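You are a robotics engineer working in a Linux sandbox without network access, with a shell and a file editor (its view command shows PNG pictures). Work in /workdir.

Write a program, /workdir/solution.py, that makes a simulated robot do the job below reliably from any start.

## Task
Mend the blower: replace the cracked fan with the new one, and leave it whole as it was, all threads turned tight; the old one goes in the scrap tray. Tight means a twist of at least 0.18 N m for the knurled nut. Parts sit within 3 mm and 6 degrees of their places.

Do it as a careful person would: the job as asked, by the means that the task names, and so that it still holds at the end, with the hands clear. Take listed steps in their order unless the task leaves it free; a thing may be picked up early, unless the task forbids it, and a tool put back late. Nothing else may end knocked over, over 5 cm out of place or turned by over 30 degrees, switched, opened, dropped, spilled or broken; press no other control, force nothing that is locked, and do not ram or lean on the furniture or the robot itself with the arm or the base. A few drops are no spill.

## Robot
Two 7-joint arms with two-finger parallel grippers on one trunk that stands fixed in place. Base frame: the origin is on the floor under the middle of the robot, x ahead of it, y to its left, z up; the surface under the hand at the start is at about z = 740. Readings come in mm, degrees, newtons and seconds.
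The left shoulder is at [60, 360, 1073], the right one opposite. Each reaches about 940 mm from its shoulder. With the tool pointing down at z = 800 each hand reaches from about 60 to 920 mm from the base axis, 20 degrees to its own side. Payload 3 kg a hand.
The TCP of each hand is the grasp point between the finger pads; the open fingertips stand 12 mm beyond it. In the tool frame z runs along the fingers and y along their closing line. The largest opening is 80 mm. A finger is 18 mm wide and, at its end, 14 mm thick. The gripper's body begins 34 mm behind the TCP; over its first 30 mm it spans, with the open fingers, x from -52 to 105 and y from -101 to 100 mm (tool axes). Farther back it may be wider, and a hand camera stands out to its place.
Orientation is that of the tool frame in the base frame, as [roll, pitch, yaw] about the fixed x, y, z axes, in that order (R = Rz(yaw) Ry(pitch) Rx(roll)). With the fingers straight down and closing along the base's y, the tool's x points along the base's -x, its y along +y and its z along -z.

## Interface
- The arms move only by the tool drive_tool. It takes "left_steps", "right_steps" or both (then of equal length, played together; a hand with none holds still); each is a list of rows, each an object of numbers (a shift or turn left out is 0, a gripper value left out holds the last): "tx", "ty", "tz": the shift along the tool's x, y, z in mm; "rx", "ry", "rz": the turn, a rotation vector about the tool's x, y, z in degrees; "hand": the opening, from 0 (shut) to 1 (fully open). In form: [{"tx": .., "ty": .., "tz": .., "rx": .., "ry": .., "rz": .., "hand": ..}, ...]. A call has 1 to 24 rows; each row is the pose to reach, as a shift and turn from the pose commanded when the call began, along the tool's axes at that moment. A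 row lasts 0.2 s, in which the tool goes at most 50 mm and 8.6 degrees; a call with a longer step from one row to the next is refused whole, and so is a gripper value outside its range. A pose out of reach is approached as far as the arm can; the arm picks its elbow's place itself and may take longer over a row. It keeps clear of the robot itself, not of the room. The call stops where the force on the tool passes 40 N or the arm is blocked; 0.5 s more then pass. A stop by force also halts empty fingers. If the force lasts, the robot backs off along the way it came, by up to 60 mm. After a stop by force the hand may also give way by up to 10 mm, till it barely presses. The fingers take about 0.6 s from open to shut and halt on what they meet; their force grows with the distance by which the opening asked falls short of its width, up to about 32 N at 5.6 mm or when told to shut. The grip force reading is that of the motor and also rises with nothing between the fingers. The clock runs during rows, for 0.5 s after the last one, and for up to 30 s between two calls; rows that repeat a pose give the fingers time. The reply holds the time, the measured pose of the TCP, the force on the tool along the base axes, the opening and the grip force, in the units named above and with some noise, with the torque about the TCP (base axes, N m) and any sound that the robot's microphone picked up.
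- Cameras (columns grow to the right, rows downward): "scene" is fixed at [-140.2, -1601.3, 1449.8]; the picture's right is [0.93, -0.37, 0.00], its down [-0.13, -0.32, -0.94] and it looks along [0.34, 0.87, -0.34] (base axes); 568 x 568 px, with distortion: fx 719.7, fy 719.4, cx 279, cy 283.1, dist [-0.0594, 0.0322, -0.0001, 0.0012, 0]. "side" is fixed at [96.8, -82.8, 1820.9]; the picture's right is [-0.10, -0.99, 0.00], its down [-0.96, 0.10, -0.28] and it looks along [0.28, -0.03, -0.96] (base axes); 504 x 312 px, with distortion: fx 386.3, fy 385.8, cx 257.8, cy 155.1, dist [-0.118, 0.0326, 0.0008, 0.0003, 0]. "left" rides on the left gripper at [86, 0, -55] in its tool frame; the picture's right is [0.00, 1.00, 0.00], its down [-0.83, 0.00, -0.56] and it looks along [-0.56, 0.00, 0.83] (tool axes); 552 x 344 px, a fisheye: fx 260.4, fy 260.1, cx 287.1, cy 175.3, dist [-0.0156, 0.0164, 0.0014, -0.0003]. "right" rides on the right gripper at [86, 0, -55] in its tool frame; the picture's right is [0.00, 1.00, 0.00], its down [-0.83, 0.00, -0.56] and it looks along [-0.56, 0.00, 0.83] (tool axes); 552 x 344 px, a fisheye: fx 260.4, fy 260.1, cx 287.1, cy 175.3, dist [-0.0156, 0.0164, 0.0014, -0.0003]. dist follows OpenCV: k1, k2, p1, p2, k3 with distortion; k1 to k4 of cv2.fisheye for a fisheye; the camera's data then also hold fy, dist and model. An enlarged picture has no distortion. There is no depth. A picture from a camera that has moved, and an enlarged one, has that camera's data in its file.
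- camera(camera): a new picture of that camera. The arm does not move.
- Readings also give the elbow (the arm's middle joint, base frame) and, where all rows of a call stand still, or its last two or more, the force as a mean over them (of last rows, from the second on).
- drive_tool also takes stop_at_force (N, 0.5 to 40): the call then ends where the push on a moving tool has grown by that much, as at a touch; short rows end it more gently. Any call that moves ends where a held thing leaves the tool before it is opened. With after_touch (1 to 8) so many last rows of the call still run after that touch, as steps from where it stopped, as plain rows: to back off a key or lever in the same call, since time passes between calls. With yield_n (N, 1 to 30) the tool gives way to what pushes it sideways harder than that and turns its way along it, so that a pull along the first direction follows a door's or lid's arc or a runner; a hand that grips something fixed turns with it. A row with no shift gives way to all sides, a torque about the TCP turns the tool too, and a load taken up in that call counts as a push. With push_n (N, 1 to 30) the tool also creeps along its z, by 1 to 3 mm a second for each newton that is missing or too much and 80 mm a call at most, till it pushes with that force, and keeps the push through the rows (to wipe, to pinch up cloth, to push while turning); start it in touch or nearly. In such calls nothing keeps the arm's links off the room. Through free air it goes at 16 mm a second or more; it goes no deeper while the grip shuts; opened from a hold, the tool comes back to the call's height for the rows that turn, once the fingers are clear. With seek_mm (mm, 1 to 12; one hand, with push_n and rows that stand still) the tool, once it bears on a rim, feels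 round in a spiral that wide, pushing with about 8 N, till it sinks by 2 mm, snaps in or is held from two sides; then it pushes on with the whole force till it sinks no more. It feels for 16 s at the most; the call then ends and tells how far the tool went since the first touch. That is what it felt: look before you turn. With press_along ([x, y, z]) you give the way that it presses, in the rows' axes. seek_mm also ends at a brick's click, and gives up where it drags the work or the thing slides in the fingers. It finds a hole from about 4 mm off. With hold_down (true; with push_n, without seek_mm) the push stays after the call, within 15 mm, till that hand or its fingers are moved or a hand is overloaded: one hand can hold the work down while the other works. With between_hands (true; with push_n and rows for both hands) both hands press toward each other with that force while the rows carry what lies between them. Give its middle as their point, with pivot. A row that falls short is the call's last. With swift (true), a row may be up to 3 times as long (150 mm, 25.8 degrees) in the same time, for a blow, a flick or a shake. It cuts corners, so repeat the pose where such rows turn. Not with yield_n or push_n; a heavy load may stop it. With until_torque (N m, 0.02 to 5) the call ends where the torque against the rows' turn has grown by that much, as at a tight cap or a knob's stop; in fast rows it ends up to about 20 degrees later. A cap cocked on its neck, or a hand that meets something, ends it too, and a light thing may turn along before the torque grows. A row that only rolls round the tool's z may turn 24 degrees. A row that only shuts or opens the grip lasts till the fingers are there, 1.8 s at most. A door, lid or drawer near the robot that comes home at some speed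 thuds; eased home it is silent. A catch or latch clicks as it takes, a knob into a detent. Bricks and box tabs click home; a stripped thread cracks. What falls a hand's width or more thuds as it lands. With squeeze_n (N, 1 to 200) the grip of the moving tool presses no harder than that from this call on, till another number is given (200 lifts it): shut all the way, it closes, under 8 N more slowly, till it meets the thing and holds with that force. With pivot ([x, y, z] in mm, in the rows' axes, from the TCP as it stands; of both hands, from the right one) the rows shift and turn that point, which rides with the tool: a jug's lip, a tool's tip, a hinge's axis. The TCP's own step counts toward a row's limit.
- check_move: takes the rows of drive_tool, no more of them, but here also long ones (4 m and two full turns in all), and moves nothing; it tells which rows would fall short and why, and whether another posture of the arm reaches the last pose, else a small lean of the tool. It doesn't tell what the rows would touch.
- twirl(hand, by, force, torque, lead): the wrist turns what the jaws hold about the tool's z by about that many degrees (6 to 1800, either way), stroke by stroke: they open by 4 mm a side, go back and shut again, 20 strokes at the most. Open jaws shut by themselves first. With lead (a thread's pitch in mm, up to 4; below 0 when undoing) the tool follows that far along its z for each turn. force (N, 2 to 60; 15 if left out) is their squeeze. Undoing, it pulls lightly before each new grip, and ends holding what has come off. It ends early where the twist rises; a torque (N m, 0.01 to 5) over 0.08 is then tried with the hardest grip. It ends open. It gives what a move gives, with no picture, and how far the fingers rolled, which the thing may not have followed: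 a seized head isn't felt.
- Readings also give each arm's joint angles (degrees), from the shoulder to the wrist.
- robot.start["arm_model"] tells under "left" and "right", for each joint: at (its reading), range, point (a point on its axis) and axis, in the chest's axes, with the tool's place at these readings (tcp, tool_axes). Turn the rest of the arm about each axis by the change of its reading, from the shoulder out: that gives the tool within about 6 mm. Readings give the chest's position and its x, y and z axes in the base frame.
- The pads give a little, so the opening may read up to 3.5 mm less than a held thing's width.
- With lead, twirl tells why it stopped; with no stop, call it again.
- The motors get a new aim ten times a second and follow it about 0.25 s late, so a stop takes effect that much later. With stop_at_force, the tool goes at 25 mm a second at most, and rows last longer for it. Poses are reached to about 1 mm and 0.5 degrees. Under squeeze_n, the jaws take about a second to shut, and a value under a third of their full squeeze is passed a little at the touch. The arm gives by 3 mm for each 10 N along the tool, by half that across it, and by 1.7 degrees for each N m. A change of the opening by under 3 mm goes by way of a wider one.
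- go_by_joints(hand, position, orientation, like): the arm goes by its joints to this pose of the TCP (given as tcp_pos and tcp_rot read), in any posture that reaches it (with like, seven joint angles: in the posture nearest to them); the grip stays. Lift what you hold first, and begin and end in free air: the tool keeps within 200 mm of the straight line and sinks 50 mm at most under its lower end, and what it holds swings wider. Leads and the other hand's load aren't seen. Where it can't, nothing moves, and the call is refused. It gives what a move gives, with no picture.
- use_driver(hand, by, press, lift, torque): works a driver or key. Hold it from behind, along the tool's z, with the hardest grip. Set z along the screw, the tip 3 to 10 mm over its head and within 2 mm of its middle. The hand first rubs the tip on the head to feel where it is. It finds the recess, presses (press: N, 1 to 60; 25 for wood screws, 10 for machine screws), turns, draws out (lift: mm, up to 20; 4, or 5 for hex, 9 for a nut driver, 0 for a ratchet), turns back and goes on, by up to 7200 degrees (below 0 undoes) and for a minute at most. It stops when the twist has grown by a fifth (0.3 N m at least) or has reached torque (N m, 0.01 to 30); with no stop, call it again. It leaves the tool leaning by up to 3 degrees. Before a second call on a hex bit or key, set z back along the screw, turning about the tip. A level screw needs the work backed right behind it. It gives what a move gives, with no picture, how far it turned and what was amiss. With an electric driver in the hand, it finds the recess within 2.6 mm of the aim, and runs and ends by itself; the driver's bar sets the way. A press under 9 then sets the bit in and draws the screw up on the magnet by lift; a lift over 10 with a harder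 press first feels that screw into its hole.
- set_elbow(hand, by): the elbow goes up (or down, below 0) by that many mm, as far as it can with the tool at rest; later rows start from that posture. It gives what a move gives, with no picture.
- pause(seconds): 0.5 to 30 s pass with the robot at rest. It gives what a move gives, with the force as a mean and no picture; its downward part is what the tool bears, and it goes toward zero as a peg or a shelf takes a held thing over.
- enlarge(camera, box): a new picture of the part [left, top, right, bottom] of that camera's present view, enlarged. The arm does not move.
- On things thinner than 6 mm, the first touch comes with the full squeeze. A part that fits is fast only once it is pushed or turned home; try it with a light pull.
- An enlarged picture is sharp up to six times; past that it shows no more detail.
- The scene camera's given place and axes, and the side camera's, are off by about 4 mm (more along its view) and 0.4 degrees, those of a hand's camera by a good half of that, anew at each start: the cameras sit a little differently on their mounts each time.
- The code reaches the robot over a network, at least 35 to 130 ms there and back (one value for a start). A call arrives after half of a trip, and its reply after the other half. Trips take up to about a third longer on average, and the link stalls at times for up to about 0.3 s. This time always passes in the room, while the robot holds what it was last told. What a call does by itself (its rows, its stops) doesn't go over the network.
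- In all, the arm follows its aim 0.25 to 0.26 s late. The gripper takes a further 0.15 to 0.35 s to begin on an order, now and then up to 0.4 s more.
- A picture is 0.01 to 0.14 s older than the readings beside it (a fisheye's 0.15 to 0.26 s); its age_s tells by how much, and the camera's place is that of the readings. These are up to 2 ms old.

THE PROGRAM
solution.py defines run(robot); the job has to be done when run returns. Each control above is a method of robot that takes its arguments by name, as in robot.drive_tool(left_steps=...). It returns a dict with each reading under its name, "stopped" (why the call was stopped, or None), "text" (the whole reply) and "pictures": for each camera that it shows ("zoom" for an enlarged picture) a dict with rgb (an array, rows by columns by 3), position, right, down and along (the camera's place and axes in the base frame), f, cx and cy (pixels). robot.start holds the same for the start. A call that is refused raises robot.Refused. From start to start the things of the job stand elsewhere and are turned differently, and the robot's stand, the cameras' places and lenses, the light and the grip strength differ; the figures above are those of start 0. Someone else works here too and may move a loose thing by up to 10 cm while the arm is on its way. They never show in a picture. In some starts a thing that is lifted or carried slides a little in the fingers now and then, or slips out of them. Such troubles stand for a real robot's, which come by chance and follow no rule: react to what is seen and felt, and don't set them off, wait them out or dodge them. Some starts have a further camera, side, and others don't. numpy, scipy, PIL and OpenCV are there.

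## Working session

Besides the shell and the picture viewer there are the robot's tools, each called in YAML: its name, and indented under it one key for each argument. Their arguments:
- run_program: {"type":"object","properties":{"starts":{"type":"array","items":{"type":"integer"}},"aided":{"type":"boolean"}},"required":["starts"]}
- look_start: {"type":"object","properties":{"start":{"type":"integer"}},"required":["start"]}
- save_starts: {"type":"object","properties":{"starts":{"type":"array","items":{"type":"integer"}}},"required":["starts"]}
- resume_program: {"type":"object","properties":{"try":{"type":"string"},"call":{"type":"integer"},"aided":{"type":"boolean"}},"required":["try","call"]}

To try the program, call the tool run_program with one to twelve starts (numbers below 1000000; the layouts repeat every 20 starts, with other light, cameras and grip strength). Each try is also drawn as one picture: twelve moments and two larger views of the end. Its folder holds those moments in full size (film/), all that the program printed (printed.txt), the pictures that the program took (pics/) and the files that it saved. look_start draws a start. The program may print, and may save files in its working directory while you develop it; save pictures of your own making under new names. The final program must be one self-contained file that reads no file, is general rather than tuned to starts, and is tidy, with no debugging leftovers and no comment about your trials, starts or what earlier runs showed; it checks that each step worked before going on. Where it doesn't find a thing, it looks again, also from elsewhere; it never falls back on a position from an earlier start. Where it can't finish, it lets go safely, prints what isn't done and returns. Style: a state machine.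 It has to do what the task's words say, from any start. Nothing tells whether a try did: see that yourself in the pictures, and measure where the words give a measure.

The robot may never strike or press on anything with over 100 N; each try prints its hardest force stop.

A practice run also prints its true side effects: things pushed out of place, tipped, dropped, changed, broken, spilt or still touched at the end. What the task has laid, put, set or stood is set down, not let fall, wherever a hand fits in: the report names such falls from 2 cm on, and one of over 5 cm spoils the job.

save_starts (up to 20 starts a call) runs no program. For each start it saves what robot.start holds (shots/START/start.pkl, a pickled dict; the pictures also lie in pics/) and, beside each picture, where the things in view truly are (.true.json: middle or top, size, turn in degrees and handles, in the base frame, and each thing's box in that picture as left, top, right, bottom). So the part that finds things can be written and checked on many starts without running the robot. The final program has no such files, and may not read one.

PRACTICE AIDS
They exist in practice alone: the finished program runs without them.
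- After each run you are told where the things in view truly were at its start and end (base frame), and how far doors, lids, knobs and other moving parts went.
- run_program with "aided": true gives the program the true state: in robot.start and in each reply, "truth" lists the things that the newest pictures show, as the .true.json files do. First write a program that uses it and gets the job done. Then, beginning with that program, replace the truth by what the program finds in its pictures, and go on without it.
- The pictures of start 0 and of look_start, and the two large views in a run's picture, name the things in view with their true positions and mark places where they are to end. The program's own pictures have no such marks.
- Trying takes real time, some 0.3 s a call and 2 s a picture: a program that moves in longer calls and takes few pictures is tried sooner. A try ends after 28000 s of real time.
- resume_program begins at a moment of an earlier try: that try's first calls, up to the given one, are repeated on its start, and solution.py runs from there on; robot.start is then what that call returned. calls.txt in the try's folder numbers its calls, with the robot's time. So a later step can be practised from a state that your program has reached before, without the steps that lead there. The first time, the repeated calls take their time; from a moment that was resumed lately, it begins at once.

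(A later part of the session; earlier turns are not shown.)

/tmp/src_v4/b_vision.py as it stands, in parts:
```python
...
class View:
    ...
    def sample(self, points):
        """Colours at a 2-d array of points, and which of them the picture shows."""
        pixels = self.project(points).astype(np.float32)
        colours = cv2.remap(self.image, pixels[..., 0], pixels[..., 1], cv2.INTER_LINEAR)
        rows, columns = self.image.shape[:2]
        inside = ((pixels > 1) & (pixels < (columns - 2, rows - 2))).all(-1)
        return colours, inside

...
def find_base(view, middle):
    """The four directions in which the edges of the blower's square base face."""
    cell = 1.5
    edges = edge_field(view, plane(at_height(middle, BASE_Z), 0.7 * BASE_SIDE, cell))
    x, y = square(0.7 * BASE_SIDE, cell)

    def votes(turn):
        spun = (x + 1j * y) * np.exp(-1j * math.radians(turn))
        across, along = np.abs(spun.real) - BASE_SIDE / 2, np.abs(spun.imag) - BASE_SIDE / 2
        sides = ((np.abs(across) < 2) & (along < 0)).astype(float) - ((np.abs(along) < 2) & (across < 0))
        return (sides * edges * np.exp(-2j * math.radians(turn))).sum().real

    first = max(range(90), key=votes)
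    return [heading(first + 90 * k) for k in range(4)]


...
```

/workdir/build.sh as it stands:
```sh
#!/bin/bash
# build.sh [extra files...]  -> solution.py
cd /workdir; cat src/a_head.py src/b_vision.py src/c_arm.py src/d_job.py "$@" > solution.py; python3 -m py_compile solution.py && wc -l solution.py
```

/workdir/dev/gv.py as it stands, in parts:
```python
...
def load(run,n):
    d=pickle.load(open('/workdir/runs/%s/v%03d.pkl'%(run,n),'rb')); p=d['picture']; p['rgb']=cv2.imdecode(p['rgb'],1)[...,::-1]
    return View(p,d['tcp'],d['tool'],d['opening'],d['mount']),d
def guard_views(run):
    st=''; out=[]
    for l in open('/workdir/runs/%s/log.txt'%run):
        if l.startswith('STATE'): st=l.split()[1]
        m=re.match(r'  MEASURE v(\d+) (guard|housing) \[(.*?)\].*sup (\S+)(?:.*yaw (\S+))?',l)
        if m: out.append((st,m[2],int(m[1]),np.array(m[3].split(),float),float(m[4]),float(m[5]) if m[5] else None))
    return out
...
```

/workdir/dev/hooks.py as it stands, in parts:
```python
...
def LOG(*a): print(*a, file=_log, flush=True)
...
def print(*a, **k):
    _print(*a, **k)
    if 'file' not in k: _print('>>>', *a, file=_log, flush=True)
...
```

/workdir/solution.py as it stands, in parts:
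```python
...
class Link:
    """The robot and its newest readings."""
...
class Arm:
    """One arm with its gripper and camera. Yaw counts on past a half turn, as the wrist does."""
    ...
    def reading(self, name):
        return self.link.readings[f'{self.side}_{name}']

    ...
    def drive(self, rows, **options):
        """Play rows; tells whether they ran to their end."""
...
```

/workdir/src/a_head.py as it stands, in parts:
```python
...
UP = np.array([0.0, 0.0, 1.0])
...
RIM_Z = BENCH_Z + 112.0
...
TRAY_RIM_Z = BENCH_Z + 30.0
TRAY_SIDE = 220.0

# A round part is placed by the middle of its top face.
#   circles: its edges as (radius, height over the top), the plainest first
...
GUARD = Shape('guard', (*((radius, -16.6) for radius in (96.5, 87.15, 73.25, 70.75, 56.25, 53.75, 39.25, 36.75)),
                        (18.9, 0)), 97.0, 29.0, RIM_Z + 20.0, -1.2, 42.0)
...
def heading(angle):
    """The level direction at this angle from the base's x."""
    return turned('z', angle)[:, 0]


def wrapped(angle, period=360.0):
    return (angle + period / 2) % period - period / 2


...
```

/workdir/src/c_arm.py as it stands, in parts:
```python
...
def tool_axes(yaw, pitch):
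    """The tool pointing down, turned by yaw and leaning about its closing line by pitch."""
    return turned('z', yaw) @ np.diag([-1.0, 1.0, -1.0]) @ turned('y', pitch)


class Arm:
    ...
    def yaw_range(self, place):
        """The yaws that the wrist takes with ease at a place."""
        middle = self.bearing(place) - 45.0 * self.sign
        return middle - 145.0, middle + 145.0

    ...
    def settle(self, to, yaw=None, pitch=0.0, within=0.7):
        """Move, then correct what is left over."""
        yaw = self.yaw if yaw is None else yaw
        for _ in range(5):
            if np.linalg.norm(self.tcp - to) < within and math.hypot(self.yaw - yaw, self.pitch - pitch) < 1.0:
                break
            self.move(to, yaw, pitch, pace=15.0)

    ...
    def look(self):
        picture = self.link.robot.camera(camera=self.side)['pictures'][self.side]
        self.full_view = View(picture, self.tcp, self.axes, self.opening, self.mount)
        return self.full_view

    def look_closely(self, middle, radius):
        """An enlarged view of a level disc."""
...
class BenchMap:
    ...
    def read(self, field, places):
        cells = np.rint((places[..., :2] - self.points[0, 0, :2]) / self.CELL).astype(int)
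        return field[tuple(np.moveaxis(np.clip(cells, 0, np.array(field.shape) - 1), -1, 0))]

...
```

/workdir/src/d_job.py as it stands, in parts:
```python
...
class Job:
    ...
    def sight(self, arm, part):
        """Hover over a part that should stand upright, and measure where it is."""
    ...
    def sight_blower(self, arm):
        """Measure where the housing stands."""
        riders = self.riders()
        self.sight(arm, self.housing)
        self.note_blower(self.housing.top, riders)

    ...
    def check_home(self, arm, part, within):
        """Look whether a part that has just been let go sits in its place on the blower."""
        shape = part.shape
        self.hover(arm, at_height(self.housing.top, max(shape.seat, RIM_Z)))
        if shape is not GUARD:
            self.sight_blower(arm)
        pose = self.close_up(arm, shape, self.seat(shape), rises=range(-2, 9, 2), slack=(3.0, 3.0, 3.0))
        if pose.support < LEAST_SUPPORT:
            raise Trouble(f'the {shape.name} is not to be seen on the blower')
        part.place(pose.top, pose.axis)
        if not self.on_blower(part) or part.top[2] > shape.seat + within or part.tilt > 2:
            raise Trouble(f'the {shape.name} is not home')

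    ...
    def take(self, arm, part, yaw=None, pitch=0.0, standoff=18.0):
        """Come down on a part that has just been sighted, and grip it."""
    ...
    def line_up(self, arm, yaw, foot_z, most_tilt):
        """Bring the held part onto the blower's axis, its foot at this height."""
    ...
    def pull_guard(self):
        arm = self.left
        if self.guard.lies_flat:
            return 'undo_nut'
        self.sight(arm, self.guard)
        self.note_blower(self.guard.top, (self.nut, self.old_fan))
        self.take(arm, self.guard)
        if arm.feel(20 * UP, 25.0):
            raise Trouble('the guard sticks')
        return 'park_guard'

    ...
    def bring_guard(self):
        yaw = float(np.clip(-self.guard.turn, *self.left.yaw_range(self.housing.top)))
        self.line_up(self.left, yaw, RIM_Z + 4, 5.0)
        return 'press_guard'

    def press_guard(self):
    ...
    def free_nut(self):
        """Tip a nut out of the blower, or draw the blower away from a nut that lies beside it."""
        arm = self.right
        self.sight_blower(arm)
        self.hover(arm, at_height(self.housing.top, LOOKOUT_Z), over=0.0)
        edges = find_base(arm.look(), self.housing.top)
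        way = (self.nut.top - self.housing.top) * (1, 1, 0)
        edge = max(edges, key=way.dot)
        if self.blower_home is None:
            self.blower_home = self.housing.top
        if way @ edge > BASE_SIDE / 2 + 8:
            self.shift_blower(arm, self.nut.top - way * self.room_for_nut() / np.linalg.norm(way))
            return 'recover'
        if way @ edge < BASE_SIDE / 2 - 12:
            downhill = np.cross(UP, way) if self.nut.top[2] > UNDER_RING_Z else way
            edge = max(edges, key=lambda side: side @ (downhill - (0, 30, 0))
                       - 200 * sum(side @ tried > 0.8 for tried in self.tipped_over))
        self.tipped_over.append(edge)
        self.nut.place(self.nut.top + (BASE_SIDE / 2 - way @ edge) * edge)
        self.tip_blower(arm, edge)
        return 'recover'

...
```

View /workdir/pics/gv.png

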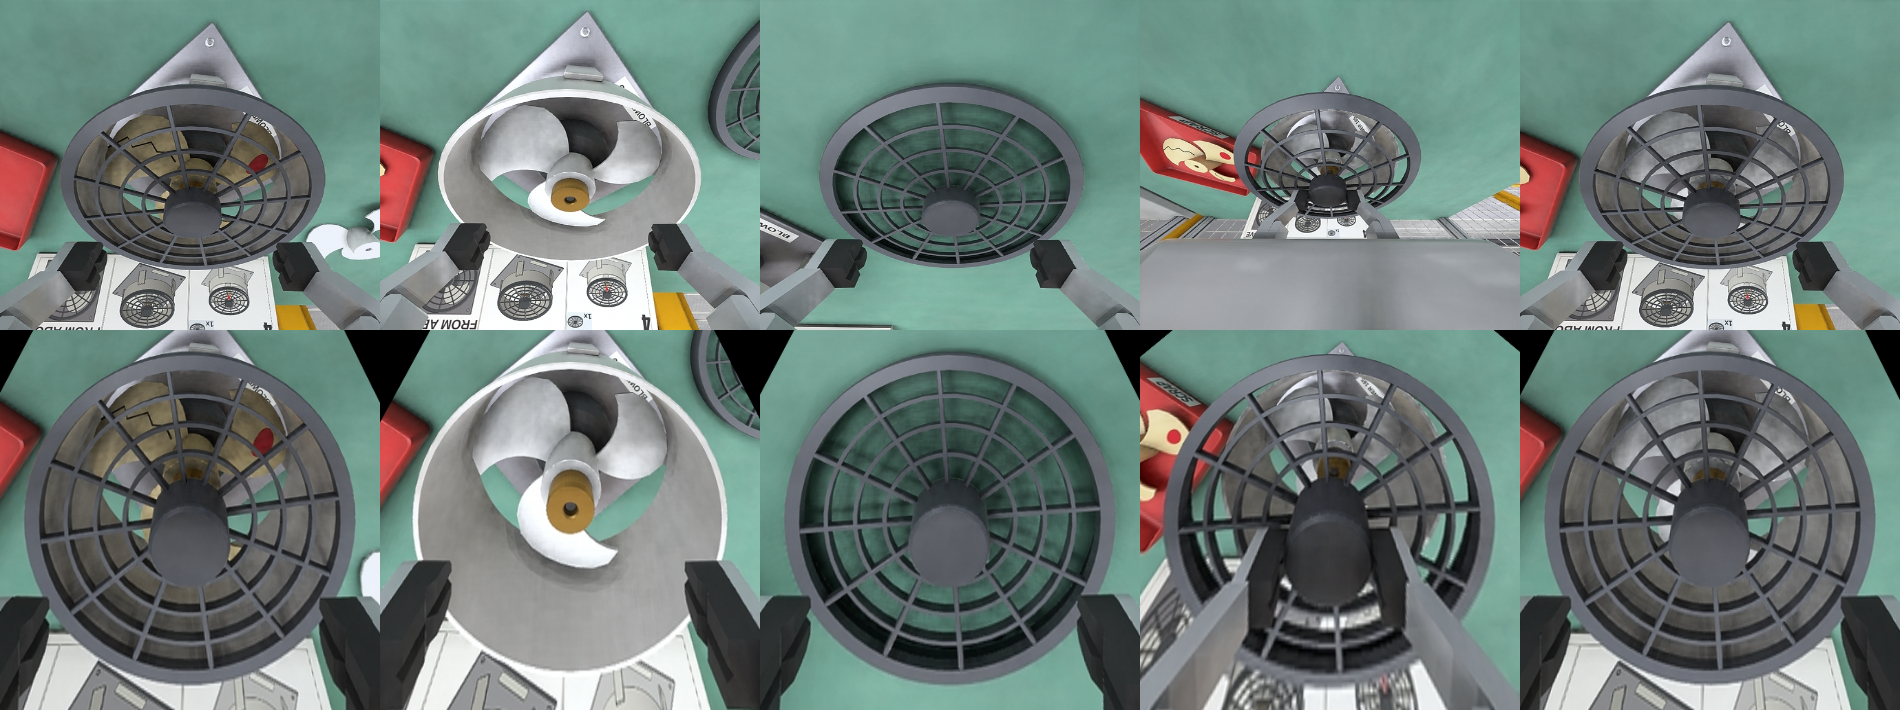

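```bash
cd /workdir; cat > dev/sp.py <<'E'
exec(open('/workdir/dev/gv.py').read().split("if __name__")[0])
def find_spokes(view, top, count=12):
    angles = np.radians(np.arange(0, 360, 0.5))
    ring = np.stack([np.cos(angles), np.sin(angles), 0 * angles], -1)
    radii = np.array([44, 47, 50, 60, 63, 66, 77, 80, 83])
    points = top + GUARD.circles[0][1] * UP + radii[:, None, None] * ring
    colours, inside = view.sample(points)
    slope = np.linalg.norm(ndimage.gaussian_filter1d(np.log(colours + 15), 1.0, axis=1, order=1, mode='wrap'), axis=-1)
    edges = (slope / (slope + 0.03) * inside).sum(0)
    w = edges @ np.exp(1j * count * angles)
    return np.angle(w, deg=True) / count, abs(w)/edges.sum()
import collections
R=collections.defaultdict(list)
first=True
for f in sorted(glob.glob('/workdir/runs/0[23]*/log.txt')):
    run=f.split('/')[-2]
    if int(run[:3]) not in (23,25,32): continue
    G=guard_views(run)
    for st,k in (('pull_guard','guard'),('bring_guard','guard'),('press_guard','guard'),('pick_guard','housing')):
        g=[x for x in G if x[0]==st and x[1]==k]
        if not g or g[-1][5] is None: continue
        g=g[-1]; v,d=load(run,g[2])
        if k=='guard':
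            if first: print([(c,round(find_spokes(v,g[3],c)[1],2)) for c in range(8,17)]); first=False
            a,q=find_spokes(v,g[3]); R[st].append((wrapped(a-g[5],30),q))
        else:
            e=find_base(v,g[3])[0]; R['base'].append((wrapped(math.degrees(math.atan2(e[1],e[0]))-g[5],90),0))
np.set_printoptions(linewidth=220,precision=1,suppress=True)
for k in R: print(k,np.sort(np.array(R[k])[:,0]), 'q min %.2f'%np.array(R[k])[:,1].min())
E
python3 dev/sp.py
```

```text
[(8, np.float64(0.01)), (9, np.float64(0.02)), (10, np.float64(0.01)), (11, np.float64(0.08)), (12, np.float64(0.2)), (13, np.float64(0.04)), (14, np.float64(0.03)), (15, np.float64(0.02)), (16, np.float64(0.01))]
pull_guard [-0.7 -0.5 -0.4 -0.3 -0.3 -0.3 -0.2 -0.2 -0.2 -0.1 -0.1 -0.1  0.   0.   0.   0.   0.1  0.1  0.1  0.1  0.2  0.3  0.4  0.4  0.4  0.4  0.4  0.4  0.7  0.7] q min 0.18
bring_guard [-1.5 -1.  -0.9 -0.9 -0.6 -0.1 -0.   0.   0.1  0.2  0.3  0.4  0.5  0.5  0.5  0.5  0.5  0.6  0.7  0.7  0.8  0.8  1.   1.   1.1] q min 0.11
press_guard [-0.3 -0.3 -0.2 -0.1 -0.1 -0.1 -0.  -0.   0.1  0.1  0.2  0.2  0.2  0.2  0.3  0.3  0.3  0.3  0.3  0.3  0.5  0.5  0.5  0.6  0.6] q min 0.18
base [-2. -2. -1. -1. -1. -1. -1. -1. -1. -1. -1. -1. -1. -1. -1.  0.  0.  0.  0.  1.  1.  1.  1.  1.  1.] q min 0.00
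```

```bash
cd /workdir; python3 - <<'E'
p='src/a_head.py'; s=open(p).read()
s=s.replace("TRAY_SIDE = 220.0\n","TRAY_SIDE = 220.0\nSPOKES = 12\n")
open(p,'w').write(s)
p='src/b_vision.py'; s=open(p).read()
s=s.replace('''    """The four directions in which the edges of the blower's square base face."""''','''    """The turn of the blower's square base."""''')
s=s.replace('''    first = max(range(90), key=votes)
    return [heading(first + 90 * k) for k in range(4)]
''','''    return max(range(90), key=votes)


def find_spokes(view, top):
    """The turn of the guard's spokes, from the edges that circles between its rings cross."""
    angles = np.radians(np.arange(0, 360, 0.5))
    ring = np.stack([np.cos(angles), np.sin(angles), 0 * angles], -1)
    radii = np.array([44, 47, 50, 60, 63, 66, 77, 80, 83])
    colours, inside = view.sample(top + GUARD.circles[0][1] * UP + radii[:, None, None] * ring)
    slope = np.linalg.norm(ndimage.gaussian_filter1d(np.log(colours + 15), 1.0, 1, order=1, mode='wrap'), axis=-1)
    edges = (inside * slope / (slope + 0.03)).sum(0)
    return np.angle(edges @ np.exp(1j * SPOKES * angles), deg=True) / SPOKES
''')
open(p,'w').write(s)
p='src/d_job.py'; s=open(p).read()
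s=s.replace('''        edges = find_base(arm.look(), self.housing.top)
''','''        self.housing.turn = find_base(arm.look(), self.housing.top)
        edges = [heading(self.housing.turn + quarter) for quarter in range(0, 360, 90)]
''')
s=s.replace('''        self.sight_blower(arm)
        self.sight(arm, self.guard)
        self.take(arm, self.guard)
        return 'bring_guard'
''','''        self.sight_blower(arm)
        self.housing.turn = find_base(arm.look(), self.housing.top)
        self.sight(arm, self.guard)
        self.take(arm, self.guard)
        return 'bring_guard'
''')
s=s.replace('''        yaw = float(np.clip(-self.guard.turn, *self.left.yaw_range(self.housing.top)))
        self.line_up(self.left, yaw, RIM_Z + 4, 5.0)
        return 'press_guard'
''','''        arm = self.left
        self.line_up(arm, float(np.clip(-self.guard.turn, *arm.yaw_range(self.housing.top))), RIM_Z + 4, 5.0)
        spokes = find_spokes(arm.look_closely(self.guard.top, GUARD.radius + 14), self.guard.top)
        yaw, pitch = arm.yaw + wrapped(self.housing.turn - spokes, 360 / SPOKES), arm.pitch
        arm.settle(self.guard.top - tool_axes(yaw, pitch) @ arm.hold, yaw, pitch, within=0.6)
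        return 'press_guard'
''')
open(p,'w').write(s)
E
cat >> dev/hooks.py <<'E'
_fb, _fs = find_base, find_spokes
def find_base(view, m):
    a = _fb(view, m); LOG('  BASE v%d' % view.n, a); return a
def find_spokes(view, m):
    a = _fs(view, m); LOG('  SPOKES v%d %.1f' % (view.n, a)); return a
E
./build.sh dev/hooks.py
```

```text
1439 solution.py
```

run_program:
  starts: [313,314,315,316,317,318,319,320,324,325,328,330]

```text
start 313: the program ran to its end; ended at 453 s after 249 calls; force stops 0; side effects: none; picture: runs/036_start313/film.png
truly, at the start (base frame, mm): fan housing middle [547.0, -16.0, 796.0], turned -77.0 degrees; fan middle [504.0, 293.0, 758.0], turned -116.0 degrees; knurled nut middle [547.0, -16.0, 839.0], turned -77.0 degrees; fan guard middle [547.0, -16.0, 858.0], turned -77.0 degrees; cracked fan middle [543.0, -19.0, 814.0], turned -77.0 degrees; scrap top [490.0, -367.0, 744.0], turned -68.0 degrees; scrap tray middle [490.0, -367.0, 755.0], turned -68.0 degrees; leaflet middle [831.0, -10.0, 873.0], turned -96.0 degrees
truly, at the end (base frame, mm): fan housing middle [545.0, -13.0, 796.0], turned -77.0 degrees; fan middle [544.0, -8.0, 814.0], turned 164.0 degrees; knurled nut middle [545.0, -13.0, 839.0], turned 69.0 degrees; fan guard middle [545.0, -13.0, 858.0], turned -77.0 degrees; cracked fan middle [488.0, -365.0, 762.0], turned -76.0 degrees; scrap top [490.0, -367.0, 744.0], turned -68.0 degrees; scrap tray middle [490.0, -367.0, 755.0], turned -68.0 degrees
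The blower is mended.

start 314: the program ran to its end; ended at 458 s after 267 calls; force stops 0; side effects: none; picture: runs/036_start314/film.png
truly, at the start (base frame, mm): fan housing middle [494.0, 74.0, 796.0], turned -48.0 degrees; fan middle [589.0, 406.0, 758.0], turned -71.0 degrees; knurled nut middle [494.0, 74.0, 839.0], turned -48.0 degrees; fan guard middle [494.0, 74.0, 858.0], turned -48.0 degrees; cracked fan middle [492.0, 69.0, 814.0], turned -48.0 degrees; scrap top [651.0, -246.0, 744.0], turned -88.0 degrees; scrap tray middle [651.0, -246.0, 755.0], turned -88.0 degrees; leaflet middle [865.0, 172.0, 873.0], turned -88.0 degrees
truly, at the end (base frame, mm): fan housing middle [493.0, 77.0, 796.0], turned -49.0 degrees; fan middle [490.0, 72.0, 814.0], turned -51.0 degrees; knurled nut middle [493.0, 77.0, 839.0], turned 14.0 degrees; fan guard middle [493.0, 77.0, 858.0], turned -49.0 degrees; cracked fan middle [653.0, -256.0, 762.0], turned -48.0 degrees; scrap top [651.0, -246.0, 744.0], turned -88.0 degrees
The blower is mended.

start 315: the program ran to its end; ended at 451 s after 269 calls; force stops 0; side effects: none; picture: runs/036_start315/film.png
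truly, at the start (base frame, mm): fan housing middle [458.0, -130.0, 796.0], turned -122.0 degrees; fan middle [649.0, 138.0, 758.0], turned -147.0 degrees; knurled nut middle [458.0, -130.0, 839.0], turned -122.0 degrees; fan guard middle [458.0, -130.0, 858.0], turned -122.0 degrees; cracked fan middle [453.0, -130.0, 814.0], turned -122.0 degrees; scrap top [499.0, -477.0, 744.0], turned -105.0 degrees; scrap tray middle [499.0, -477.0, 755.0], turned -105.0 degrees; leaflet middle [793.0, -241.0, 873.0], turned -101.0 degrees
truly, at the end (base frame, mm): fan housing middle [461.0, -127.0, 796.0], turned -121.0 degrees; fan middle [455.0, -126.0, 814.0], turned -121.0 degrees; knurled nut middle [461.0, -127.0, 839.0], turned 27.0 degrees; fan guard middle [461.0, -127.0, 858.0], turned -122.0 degrees; cracked fan middle [494.0, -477.0, 762.0], turned -119.0 degrees; scrap top [499.0, -477.0, 744.0], turned -105.0 degrees; scrap tray middle [499.0, -477.0, 755.0], turned -105.0 degrees
The blower is mended.

start 316: the program ran to its end; ended at 472 s after 251 calls; force stops 0; side effects: none; picture: runs/036_start316/film.png
truly, at the start (base frame, mm): fan housing middle [440.0, 54.0, 796.0], turned -115.0 degrees; fan middle [630.0, 321.0, 758.0], turned -72.0 degrees; knurled nut middle [440.0, 54.0, 839.0], turned -115.0 degrees; fan guard middle [440.0, 54.0, 858.0], turned -115.0 degrees; cracked fan middle [435.0, 54.0, 814.0], turned -115.0 degrees; scrap top [462.0, -263.0, 744.0], turned -115.0 degrees; leaflet middle [760.0, -21.0, 873.0], turned -85.0 degrees; scrap tray middle [462.0, -263.0, 755.0], turned -115.0 degrees
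truly, at the end (base frame, mm): fan housing middle [438.0, 52.0, 796.0], turned -114.0 degrees; fan middle [432.0, 52.0, 814.0], turned -110.0 degrees; knurled nut middle [438.0, 52.0, 839.0], turned 9.0 degrees; fan guard middle [438.0, 52.0, 858.0], turned -115.0 degrees; cracked fan middle [457.0, -264.0, 762.0], turned -114.0 degrees; scrap top [462.0, -263.0, 744.0], turned -115.0 degrees; scrap tray middle [462.0, -263.0, 755.0], turned -115.0 degrees
The blower is mended.

start 317: the program ran to its end; ended at 532 s after 309 calls; force stops 0; side effects: none; picture: runs/036_start317/film.png
truly, at the start (base frame, mm): fan housing middle [462.0, -23.0, 796.0], turned -83.0 degrees; fan middle [677.0, 200.0, 758.0], turned -5.0 degrees; knurled nut middle [462.0, -23.0, 839.0], turned -83.0 degrees; fan guard middle [462.0, -23.0, 858.0], turned -83.0 degrees; cracked fan middle [457.0, -26.0, 814.0], turned -83.0 degrees; scrap top [486.0, -279.0, 744.0], turned -93.0 degrees; scrap tray middle [486.0, -279.0, 755.0], turned -93.0 degrees; leaflet middle [757.0, -237.0, 873.0], turned -98.0 degrees
truly, at the end (base frame, mm): fan housing middle [460.0, -24.0, 796.0], turned -82.0 degrees; fan middle [456.0, -26.0, 814.0], turned -84.0 degrees; knurled nut middle [460.0, -24.0, 839.0], turned 44.0 degrees; fan guard middle [460.0, -24.0, 858.0], turned -82.0 degrees; cracked fan middle [483.0, -283.0, 762.0], turned -78.0 degrees; scrap top [486.0, -279.0, 744.0], turned -93.0 degrees; scrap tray middle [486.0, -279.0, 755.0], turned -93.0 degrees
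Could not bring the new fan to the shaft: the new fan has left the fingers.
Could not bring the guard to the housing: the guard has left the fingers.
The blower is mended.

start 318: the program ran to its end; ended at 474 s after 282 calls; force stops 0; side effects: none; picture: runs/036_start318/film.png
truly, at the start (base frame, mm): fan housing middle [510.0, -59.0, 796.0], turned -86.0 degrees; fan middle [528.0, 232.0, 758.0], turned 37.0 degrees; knurled nut middle [510.0, -59.0, 839.0], turned -86.0 degrees; fan guard middle [510.0, -59.0, 858.0], turned -86.0 degrees; cracked fan middle [506.0, -62.0, 814.0], turned -86.0 degrees; scrap top [433.0, -346.0, 744.0], turned -79.0 degrees; scrap tray middle [433.0, -346.0, 755.0], turned -79.0 degrees; leaflet middle [779.0, -3.0, 873.0], turned -94.0 degrees
truly, at the end (base frame, mm): fan housing middle [512.0, -57.0, 796.0], turned -85.0 degrees; fan middle [517.0, -59.0, 814.0], turned 36.0 degrees; knurled nut middle [512.0, -57.0, 839.0], turned 40.0 degrees; fan guard middle [512.0, -57.0, 858.0], turned -85.0 degrees; cracked fan middle [427.0, -341.0, 762.0], turned -89.0 degrees; scrap top [433.0, -346.0, 744.0], turned -79.0 degrees; scrap tray middle [433.0, -346.0, 755.0], turned -79.0 degrees
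Could not bring the guard to the housing: the guard has left the fingers.
The blower is mended.

start 319: the program ran to its end; ended at 428 s after 250 calls; force stops 0; side effects: none; picture: runs/036_start319/film.png
truly, at the start (base frame, mm): fan housing middle [413.0, 65.0, 796.0], turned -51.0 degrees; fan middle [525.0, 387.0, 758.0], turned 39.0 degrees; knurled nut middle [413.0, 65.0, 839.0], turned -51.0 degrees; fan guard middle [413.0, 65.0, 858.0], turned -51.0 degrees; cracked fan middle [411.0, 60.0, 814.0], turned -51.0 degrees; scrap top [489.0, -292.0, 744.0], turned -97.0 degrees; leaflet middle [738.0, -109.0, 873.0], turned -86.0 degrees; scrap tray middle [489.0, -292.0, 755.0], turned -97.0 degrees
truly, at the end (base frame, mm): fan housing middle [412.0, 65.0, 796.0], turned -51.0 degrees; fan middle [417.0, 65.0, 814.0], turned 66.0 degrees; knurled nut middle [412.0, 65.0, 839.0], turned 82.0 degrees; fan guard middle [412.0, 65.0, 858.0], turned -51.0 degrees; cracked fan middle [490.0, -296.0, 762.0], turned -41.0 degrees; scrap top [489.0, -292.0, 744.0], turned -97.0 degrees; scrap tray middle [489.0, -292.0, 755.0], turned -97.0 degrees
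The blower is mended.

start 320: the program ran to its end; ended at 463 s after 271 calls; force stops 0; side effects: none; picture: runs/036_start320/film.png
truly, at the start (base frame, mm): fan housing middle [418.0, -18.0, 796.0], turned -91.0 degrees; fan middle [405.0, 229.0, 758.0], turned -69.0 degrees; knurled nut middle [418.0, -18.0, 839.0], turned -91.0 degrees; fan guard middle [418.0, -18.0, 858.0], turned -91.0 degrees; cracked fan middle [413.0, -20.0, 814.0], turned -91.0 degrees; scrap top [415.0, -377.0, 744.0], turned -110.0 degrees; scrap tray middle [415.0, -377.0, 755.0], turned -110.0 degrees; leaflet middle [725.0, -114.0, 873.0], turned -78.0 degrees
truly, at the end (base frame, mm): fan housing middle [418.0, -18.0, 796.0], turned -89.0 degrees; fan middle [413.0, -20.0, 814.0], turned -89.0 degrees; knurled nut middle [418.0, -18.0, 839.0], turned 41.0 degrees; fan guard middle [418.0, -18.0, 858.0], turned -89.0 degrees; cracked fan middle [410.0, -380.0, 762.0], turned -88.0 degrees; scrap top [415.0, -377.0, 744.0], turned -110.0 degrees; scrap tray middle [415.0, -377.0, 755.0], turned -110.0 degrees
The blower is mended.

start 324: the program ran to its end; ended at 460 s after 267 calls; force stops 0; side effects: none; picture: runs/036_start324/film.png
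truly, at the start (base frame, mm): fan housing middle [520.0, 113.0, 796.0], turned -67.0 degrees; fan middle [438.0, 379.0, 758.0], turned -21.0 degrees; knurled nut middle [520.0, 113.0, 839.0], turned -67.0 degrees; fan guard middle [520.0, 113.0, 858.0], turned -67.0 degrees; cracked fan middle [516.0, 109.0, 814.0], turned -67.0 degrees; scrap top [443.0, -267.0, 744.0], turned -105.0 degrees; leaflet middle [790.0, -59.0, 873.0], turned -89.0 degrees
truly, at the end (base frame, mm): fan housing middle [522.0, 115.0, 796.0], turned -67.0 degrees; fan middle [519.0, 111.0, 814.0], turned -69.0 degrees; knurled nut middle [522.0, 115.0, 839.0], turned 78.0 degrees; fan guard middle [522.0, 115.0, 858.0], turned -67.0 degrees; cracked fan middle [441.0, -270.0, 762.0], turned -67.0 degrees; scrap top [443.0, -267.0, 744.0], turned -105.0 degrees; scrap tray middle [443.0, -267.0, 755.0], turned -105.0 degrees
The blower is mended.

start 325: the program ran to its end; ended at 447 s after 249 calls; force stops 0; side effects: none; picture: runs/036_start325/film.png
truly, at the start (base frame, mm): fan housing middle [443.0, -81.0, 796.0], turned -141.0 degrees; fan middle [606.0, 186.0, 758.0], turned -96.0 degrees; knurled nut middle [443.0, -81.0, 839.0], turned -141.0 degrees; fan guard middle [443.0, -81.0, 858.0], turned -141.0 degrees; cracked fan middle [439.0, -79.0, 814.0], turned -141.0 degrees; scrap top [478.0, -397.0, 744.0], turned -123.0 degrees; scrap tray middle [478.0, -397.0, 755.0], turned -123.0 degrees; leaflet middle [769.0, -158.0, 873.0], turned -91.0 degrees
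truly, at the end (base frame, mm): fan housing middle [444.0, -82.0, 796.0], turned -140.0 degrees; fan middle [439.0, -79.0, 814.0], turned -143.0 degrees; knurled nut middle [444.0, -82.0, 839.0], turned -1.0 degrees; fan guard middle [444.0, -82.0, 858.0], turned -141.0 degrees; cracked fan middle [471.0, -390.0, 762.0], turned -139.0 degrees; scrap top [478.0, -397.0, 744.0], turned -123.0 degrees; scrap tray middle [478.0, -397.0, 755.0], turned -123.0 degrees
The blower is mended.

start 328: the program ran to its end; ended at 438 s after 245 calls; force stops 0; side effects: none; picture: runs/036_start328/film.png
truly, at the start (base frame, mm): fan housing middle [544.0, 31.0, 796.0], turned -93.0 degrees; fan middle [685.0, 448.0, 758.0], turned -124.0 degrees; knurled nut middle [544.0, 31.0, 839.0], turned -93.0 degrees; fan guard middle [544.0, 31.0, 858.0], turned -93.0 degrees; cracked fan middle [539.0, 29.0, 814.0], turned -93.0 degrees; scrap top [621.0, -260.0, 744.0], turned -82.0 degrees; scrap tray middle [621.0, -260.0, 755.0], turned -82.0 degrees
truly, at the end (base frame, mm): fan housing middle [543.0, 33.0, 796.0], turned -92.0 degrees; fan middle [544.0, 38.0, 814.0], turned 149.0 degrees; knurled nut middle [543.0, 33.0, 839.0], turned 11.0 degrees; fan guard middle [543.0, 33.0, 858.0], turned -93.0 degrees; cracked fan middle [616.0, -260.0, 762.0], turned -92.0 degrees; scrap top [621.0, -260.0, 744.0], turned -82.0 degrees; scrap tray middle [621.0, -260.0, 755.0], turned -82.0 degrees
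The blower is mended.

start 330: the program ran to its end; ended at 478 s after 265 calls; force stops 0; side effects: none; picture: runs/036_start330/film.png
truly, at the start (base frame, mm): fan housing middle [412.0, -124.0, 796.0], turned -87.0 degrees; fan middle [521.0, 149.0, 758.0], turned 88.0 degrees; knurled nut middle [412.0, -124.0, 839.0], turned -87.0 degrees; fan guard middle [412.0, -124.0, 858.0], turned -87.0 degrees; cracked fan middle [408.0, -126.0, 814.0], turned -87.0 degrees; scrap top [410.0, -491.0, 744.0], turned -114.0 degrees; scrap tray middle [410.0, -491.0, 755.0], turned -114.0 degrees; leaflet middle [724.0, -255.0, 873.0], turned -103.0 degrees
truly, at the end (base frame, mm): fan housing middle [411.0, -123.0, 796.0], turned -86.0 degrees; fan middle [415.0, -126.0, 814.0], turned 27.0 degrees; knurled nut middle [411.0, -123.0, 839.0], turned 47.0 degrees; fan guard middle [411.0, -123.0, 858.0], turned -86.0 degrees; cracked fan middle [403.0, -492.0, 762.0], turned -86.0 degrees; scrap top [410.0, -491.0, 744.0], turned -114.0 degrees; scrap tray middle [410.0, -491.0, 755.0], turned -114.0 degrees; leaflet middle [724.0, -255.0, 873.0], turned -103.0 degrees
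The blower is mended.
```

```bash
cd /workdir; grep -n twirl runs/036_start319/calls.txt runs/036_start313/calls.txt; grep -h twirl runs/036_*/log.txt | grep -o "fingers rolled.*" | cut -c1-110; ./build.sh; python3 -m pyflakes solution.py 2>&1 | head; awk 'length>120{print FILENAME": "FNR}' solution.py; grep -nE "#" solution.py | grep -v -- "-----"; python3 - <<'E'
import ast,re
s=open('/workdir/solution.py').read(); t=ast.parse(s)
names=[n.name for n in ast.walk(t) if isinstance(n,(ast.FunctionDef,ast.ClassDef))]+[x.id for n in t.body if isinstance(n,ast.Assign) for x in n.targets if isinstance(x,ast.Name)]
print('once only:',[n for n in names if len(re.findall(r'\b%s\b'%n,s))<2])
E
cat > dev/probe.py <<'E'

def run(robot):
    link = Link(robot); arm = Arm(link, 'right')
    arm.drive([{'hand': 0.0}], squeeze_n=200.0)
    print('grip', arm.opening, arm.reading('gripper_force'), 'yaw %.1f' % arm.yaw, arm.reading('ft_torque'))
    for k in range(14):
        arm.drive([{'rz': 1.5}, {'rz': 1.5}, {'rz': 1.5}])
        t = [x for x in link.readings.get('truth') or [] if x['name'] == 'knurled nut']
        print('on', 'yaw %.1f' % arm.yaw, 'torque', arm.reading('ft_torque')[2], t and t[0]['yaw'])
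        if abs(arm.reading('ft_torque')[2]) > 0.2: break
    for k in range(16):
        arm.drive([{'rz': -1.0}, {'rz': -1.0}, {'rz': -1.0}])
        t = [x for x in link.readings.get('truth') or [] if x['name'] == 'knurled nut']
        print('off', 'yaw %.1f' % arm.yaw, 'torque', arm.reading('ft_torque')[2], t and t[0]['yaw'])
E
./build.sh dev/probe.py
```

```text
runs/036_start319/calls.txt:213:213 371.6 s twirl
runs/036_start313/calls.txt:218:218 402.3 s twirl
fingers rolled: 17.0 | strokes: 2 | stopped: the twist at the wrist rose to the torque asked for
fingers rolled: 11.0 | strokes: 2 | stopped: the twist at the wrist rose to the torque asked for
fingers rolled: 21.0 | strokes: 2 | stopped: the twist at the wrist rose to the torque asked for
fingers rolled: 17.0 | strokes: 2 | stopped: the twist at the wrist rose to the torque asked for
fingers rolled: 11.0 | strokes: 2 | stopped: the twist at the wrist rose to the torque asked for
fingers rolled: 2.0 | strokes: 2 | stopped: the twist at the wrist rose to the torque asked for
fingers rolled: 21.0 | strokes: 2 | stopped: the twist at the wrist rose to the torque asked for
fingers rolled: 17.0 | strokes: 2 | stopped: the twist at the wrist rose to the torque asked for
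fingers rolled: 17.0 | strokes: 2 | stopped: the twist at the wrist rose to the torque asked for
fingers rolled: 17.0 | strokes: 2 | stopped: the twist at the wrist rose to the torque asked for
fingers rolled: 11.0 | strokes: 2 | stopped: the twist at the wrist rose to the torque asked for
fingers rolled: 30.0 | strokes: 2 | stopped: the twist at the wrist rose to the torque asked for
1361 solution.py
python3.13: No module named pyflakes
26:# A round part is placed by the middle of its top face.
27:#   circles: its edges as (radius, height over the top), the plainest first
28:#   seat:    height of its top on the blower
29:#   grip:    height of the TCP over its top when it is held
30:#   width:   diameter where it is held
once only: []
1375 solution.py
```

resume_program:
  try: "036_start319"
  call: 213
  aided: true

```text
start 319: the program ran to its end; ended at 412 s after 18 calls; force stops 0; side effects: fu nut is still touched; picture: runs/037_start319/film.png
truly, at the start (base frame, mm): fan housing middle [413.0, 65.0, 796.0], turned -51.0 degrees; fan middle [525.0, 387.0, 758.0], turned 39.0 degrees; knurled nut middle [413.0, 65.0, 839.0], turned -51.0 degrees; fan guard middle [413.0, 65.0, 858.0], turned -51.0 degrees; cracked fan middle [411.0, 60.0, 814.0], turned -51.0 degrees; scrap top [489.0, -292.0, 744.0], turned -97.0 degrees; leaflet middle [738.0, -109.0, 873.0], turned -86.0 degrees; scrap tray middle [489.0, -292.0, 755.0], turned -97.0 degrees
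truly, at the end (base frame, mm): fan housing middle [409.0, 66.0, 796.0], turned -50.0 degrees; fan middle [415.0, 66.0, 814.0], turned 66.0 degrees; knurled nut middle [409.0, 66.0, 839.0], turned 173.0 degrees; fan guard middle [756.0, 335.0, 754.0], turned -54.0 degrees; cracked fan middle [491.0, -294.0, 762.0], turned -42.0 degrees; scrap top [489.0, -292.0, 744.0], turned -97.0 degrees; leaflet middle [738.0, -109.0, 873.0], turned -86.0 degrees; scrap tray middle [489.0, -292.0, 755.0], turned -97.0 degrees
grip 27.8 35.8 yaw 52.8 [-0.15, -0.19, 0.03]
on yaw 51.8 torque 0.4 161.0
off yaw 52.2 torque -0.09 161.0
off yaw 53.1 torque -0.2 161.0
off yaw 53.8 torque -0.16 162.0
off yaw 54.5 torque -0.24 162.0
off yaw 55.6 torque -0.31 162.0
off yaw 56.4 torque -0.19 163.0
off yaw 57.5 torque -0.05 164.0
off yaw 58.8 torque -0.21 165.0
off yaw 59.8 torque -0.11 166.0
off yaw 60.6 torque -0.2 167.0
off yaw 61.9 torque -0.23 168.0
off yaw 62.7 torque -0.13 169.0
off yaw 64.1 torque -0.13 170.0
off yaw 64.9 torque -0.14 171.0
off yaw 65.8 torque -0.1 172.0
off yaw 66.7 torque -0.12 173.0
```

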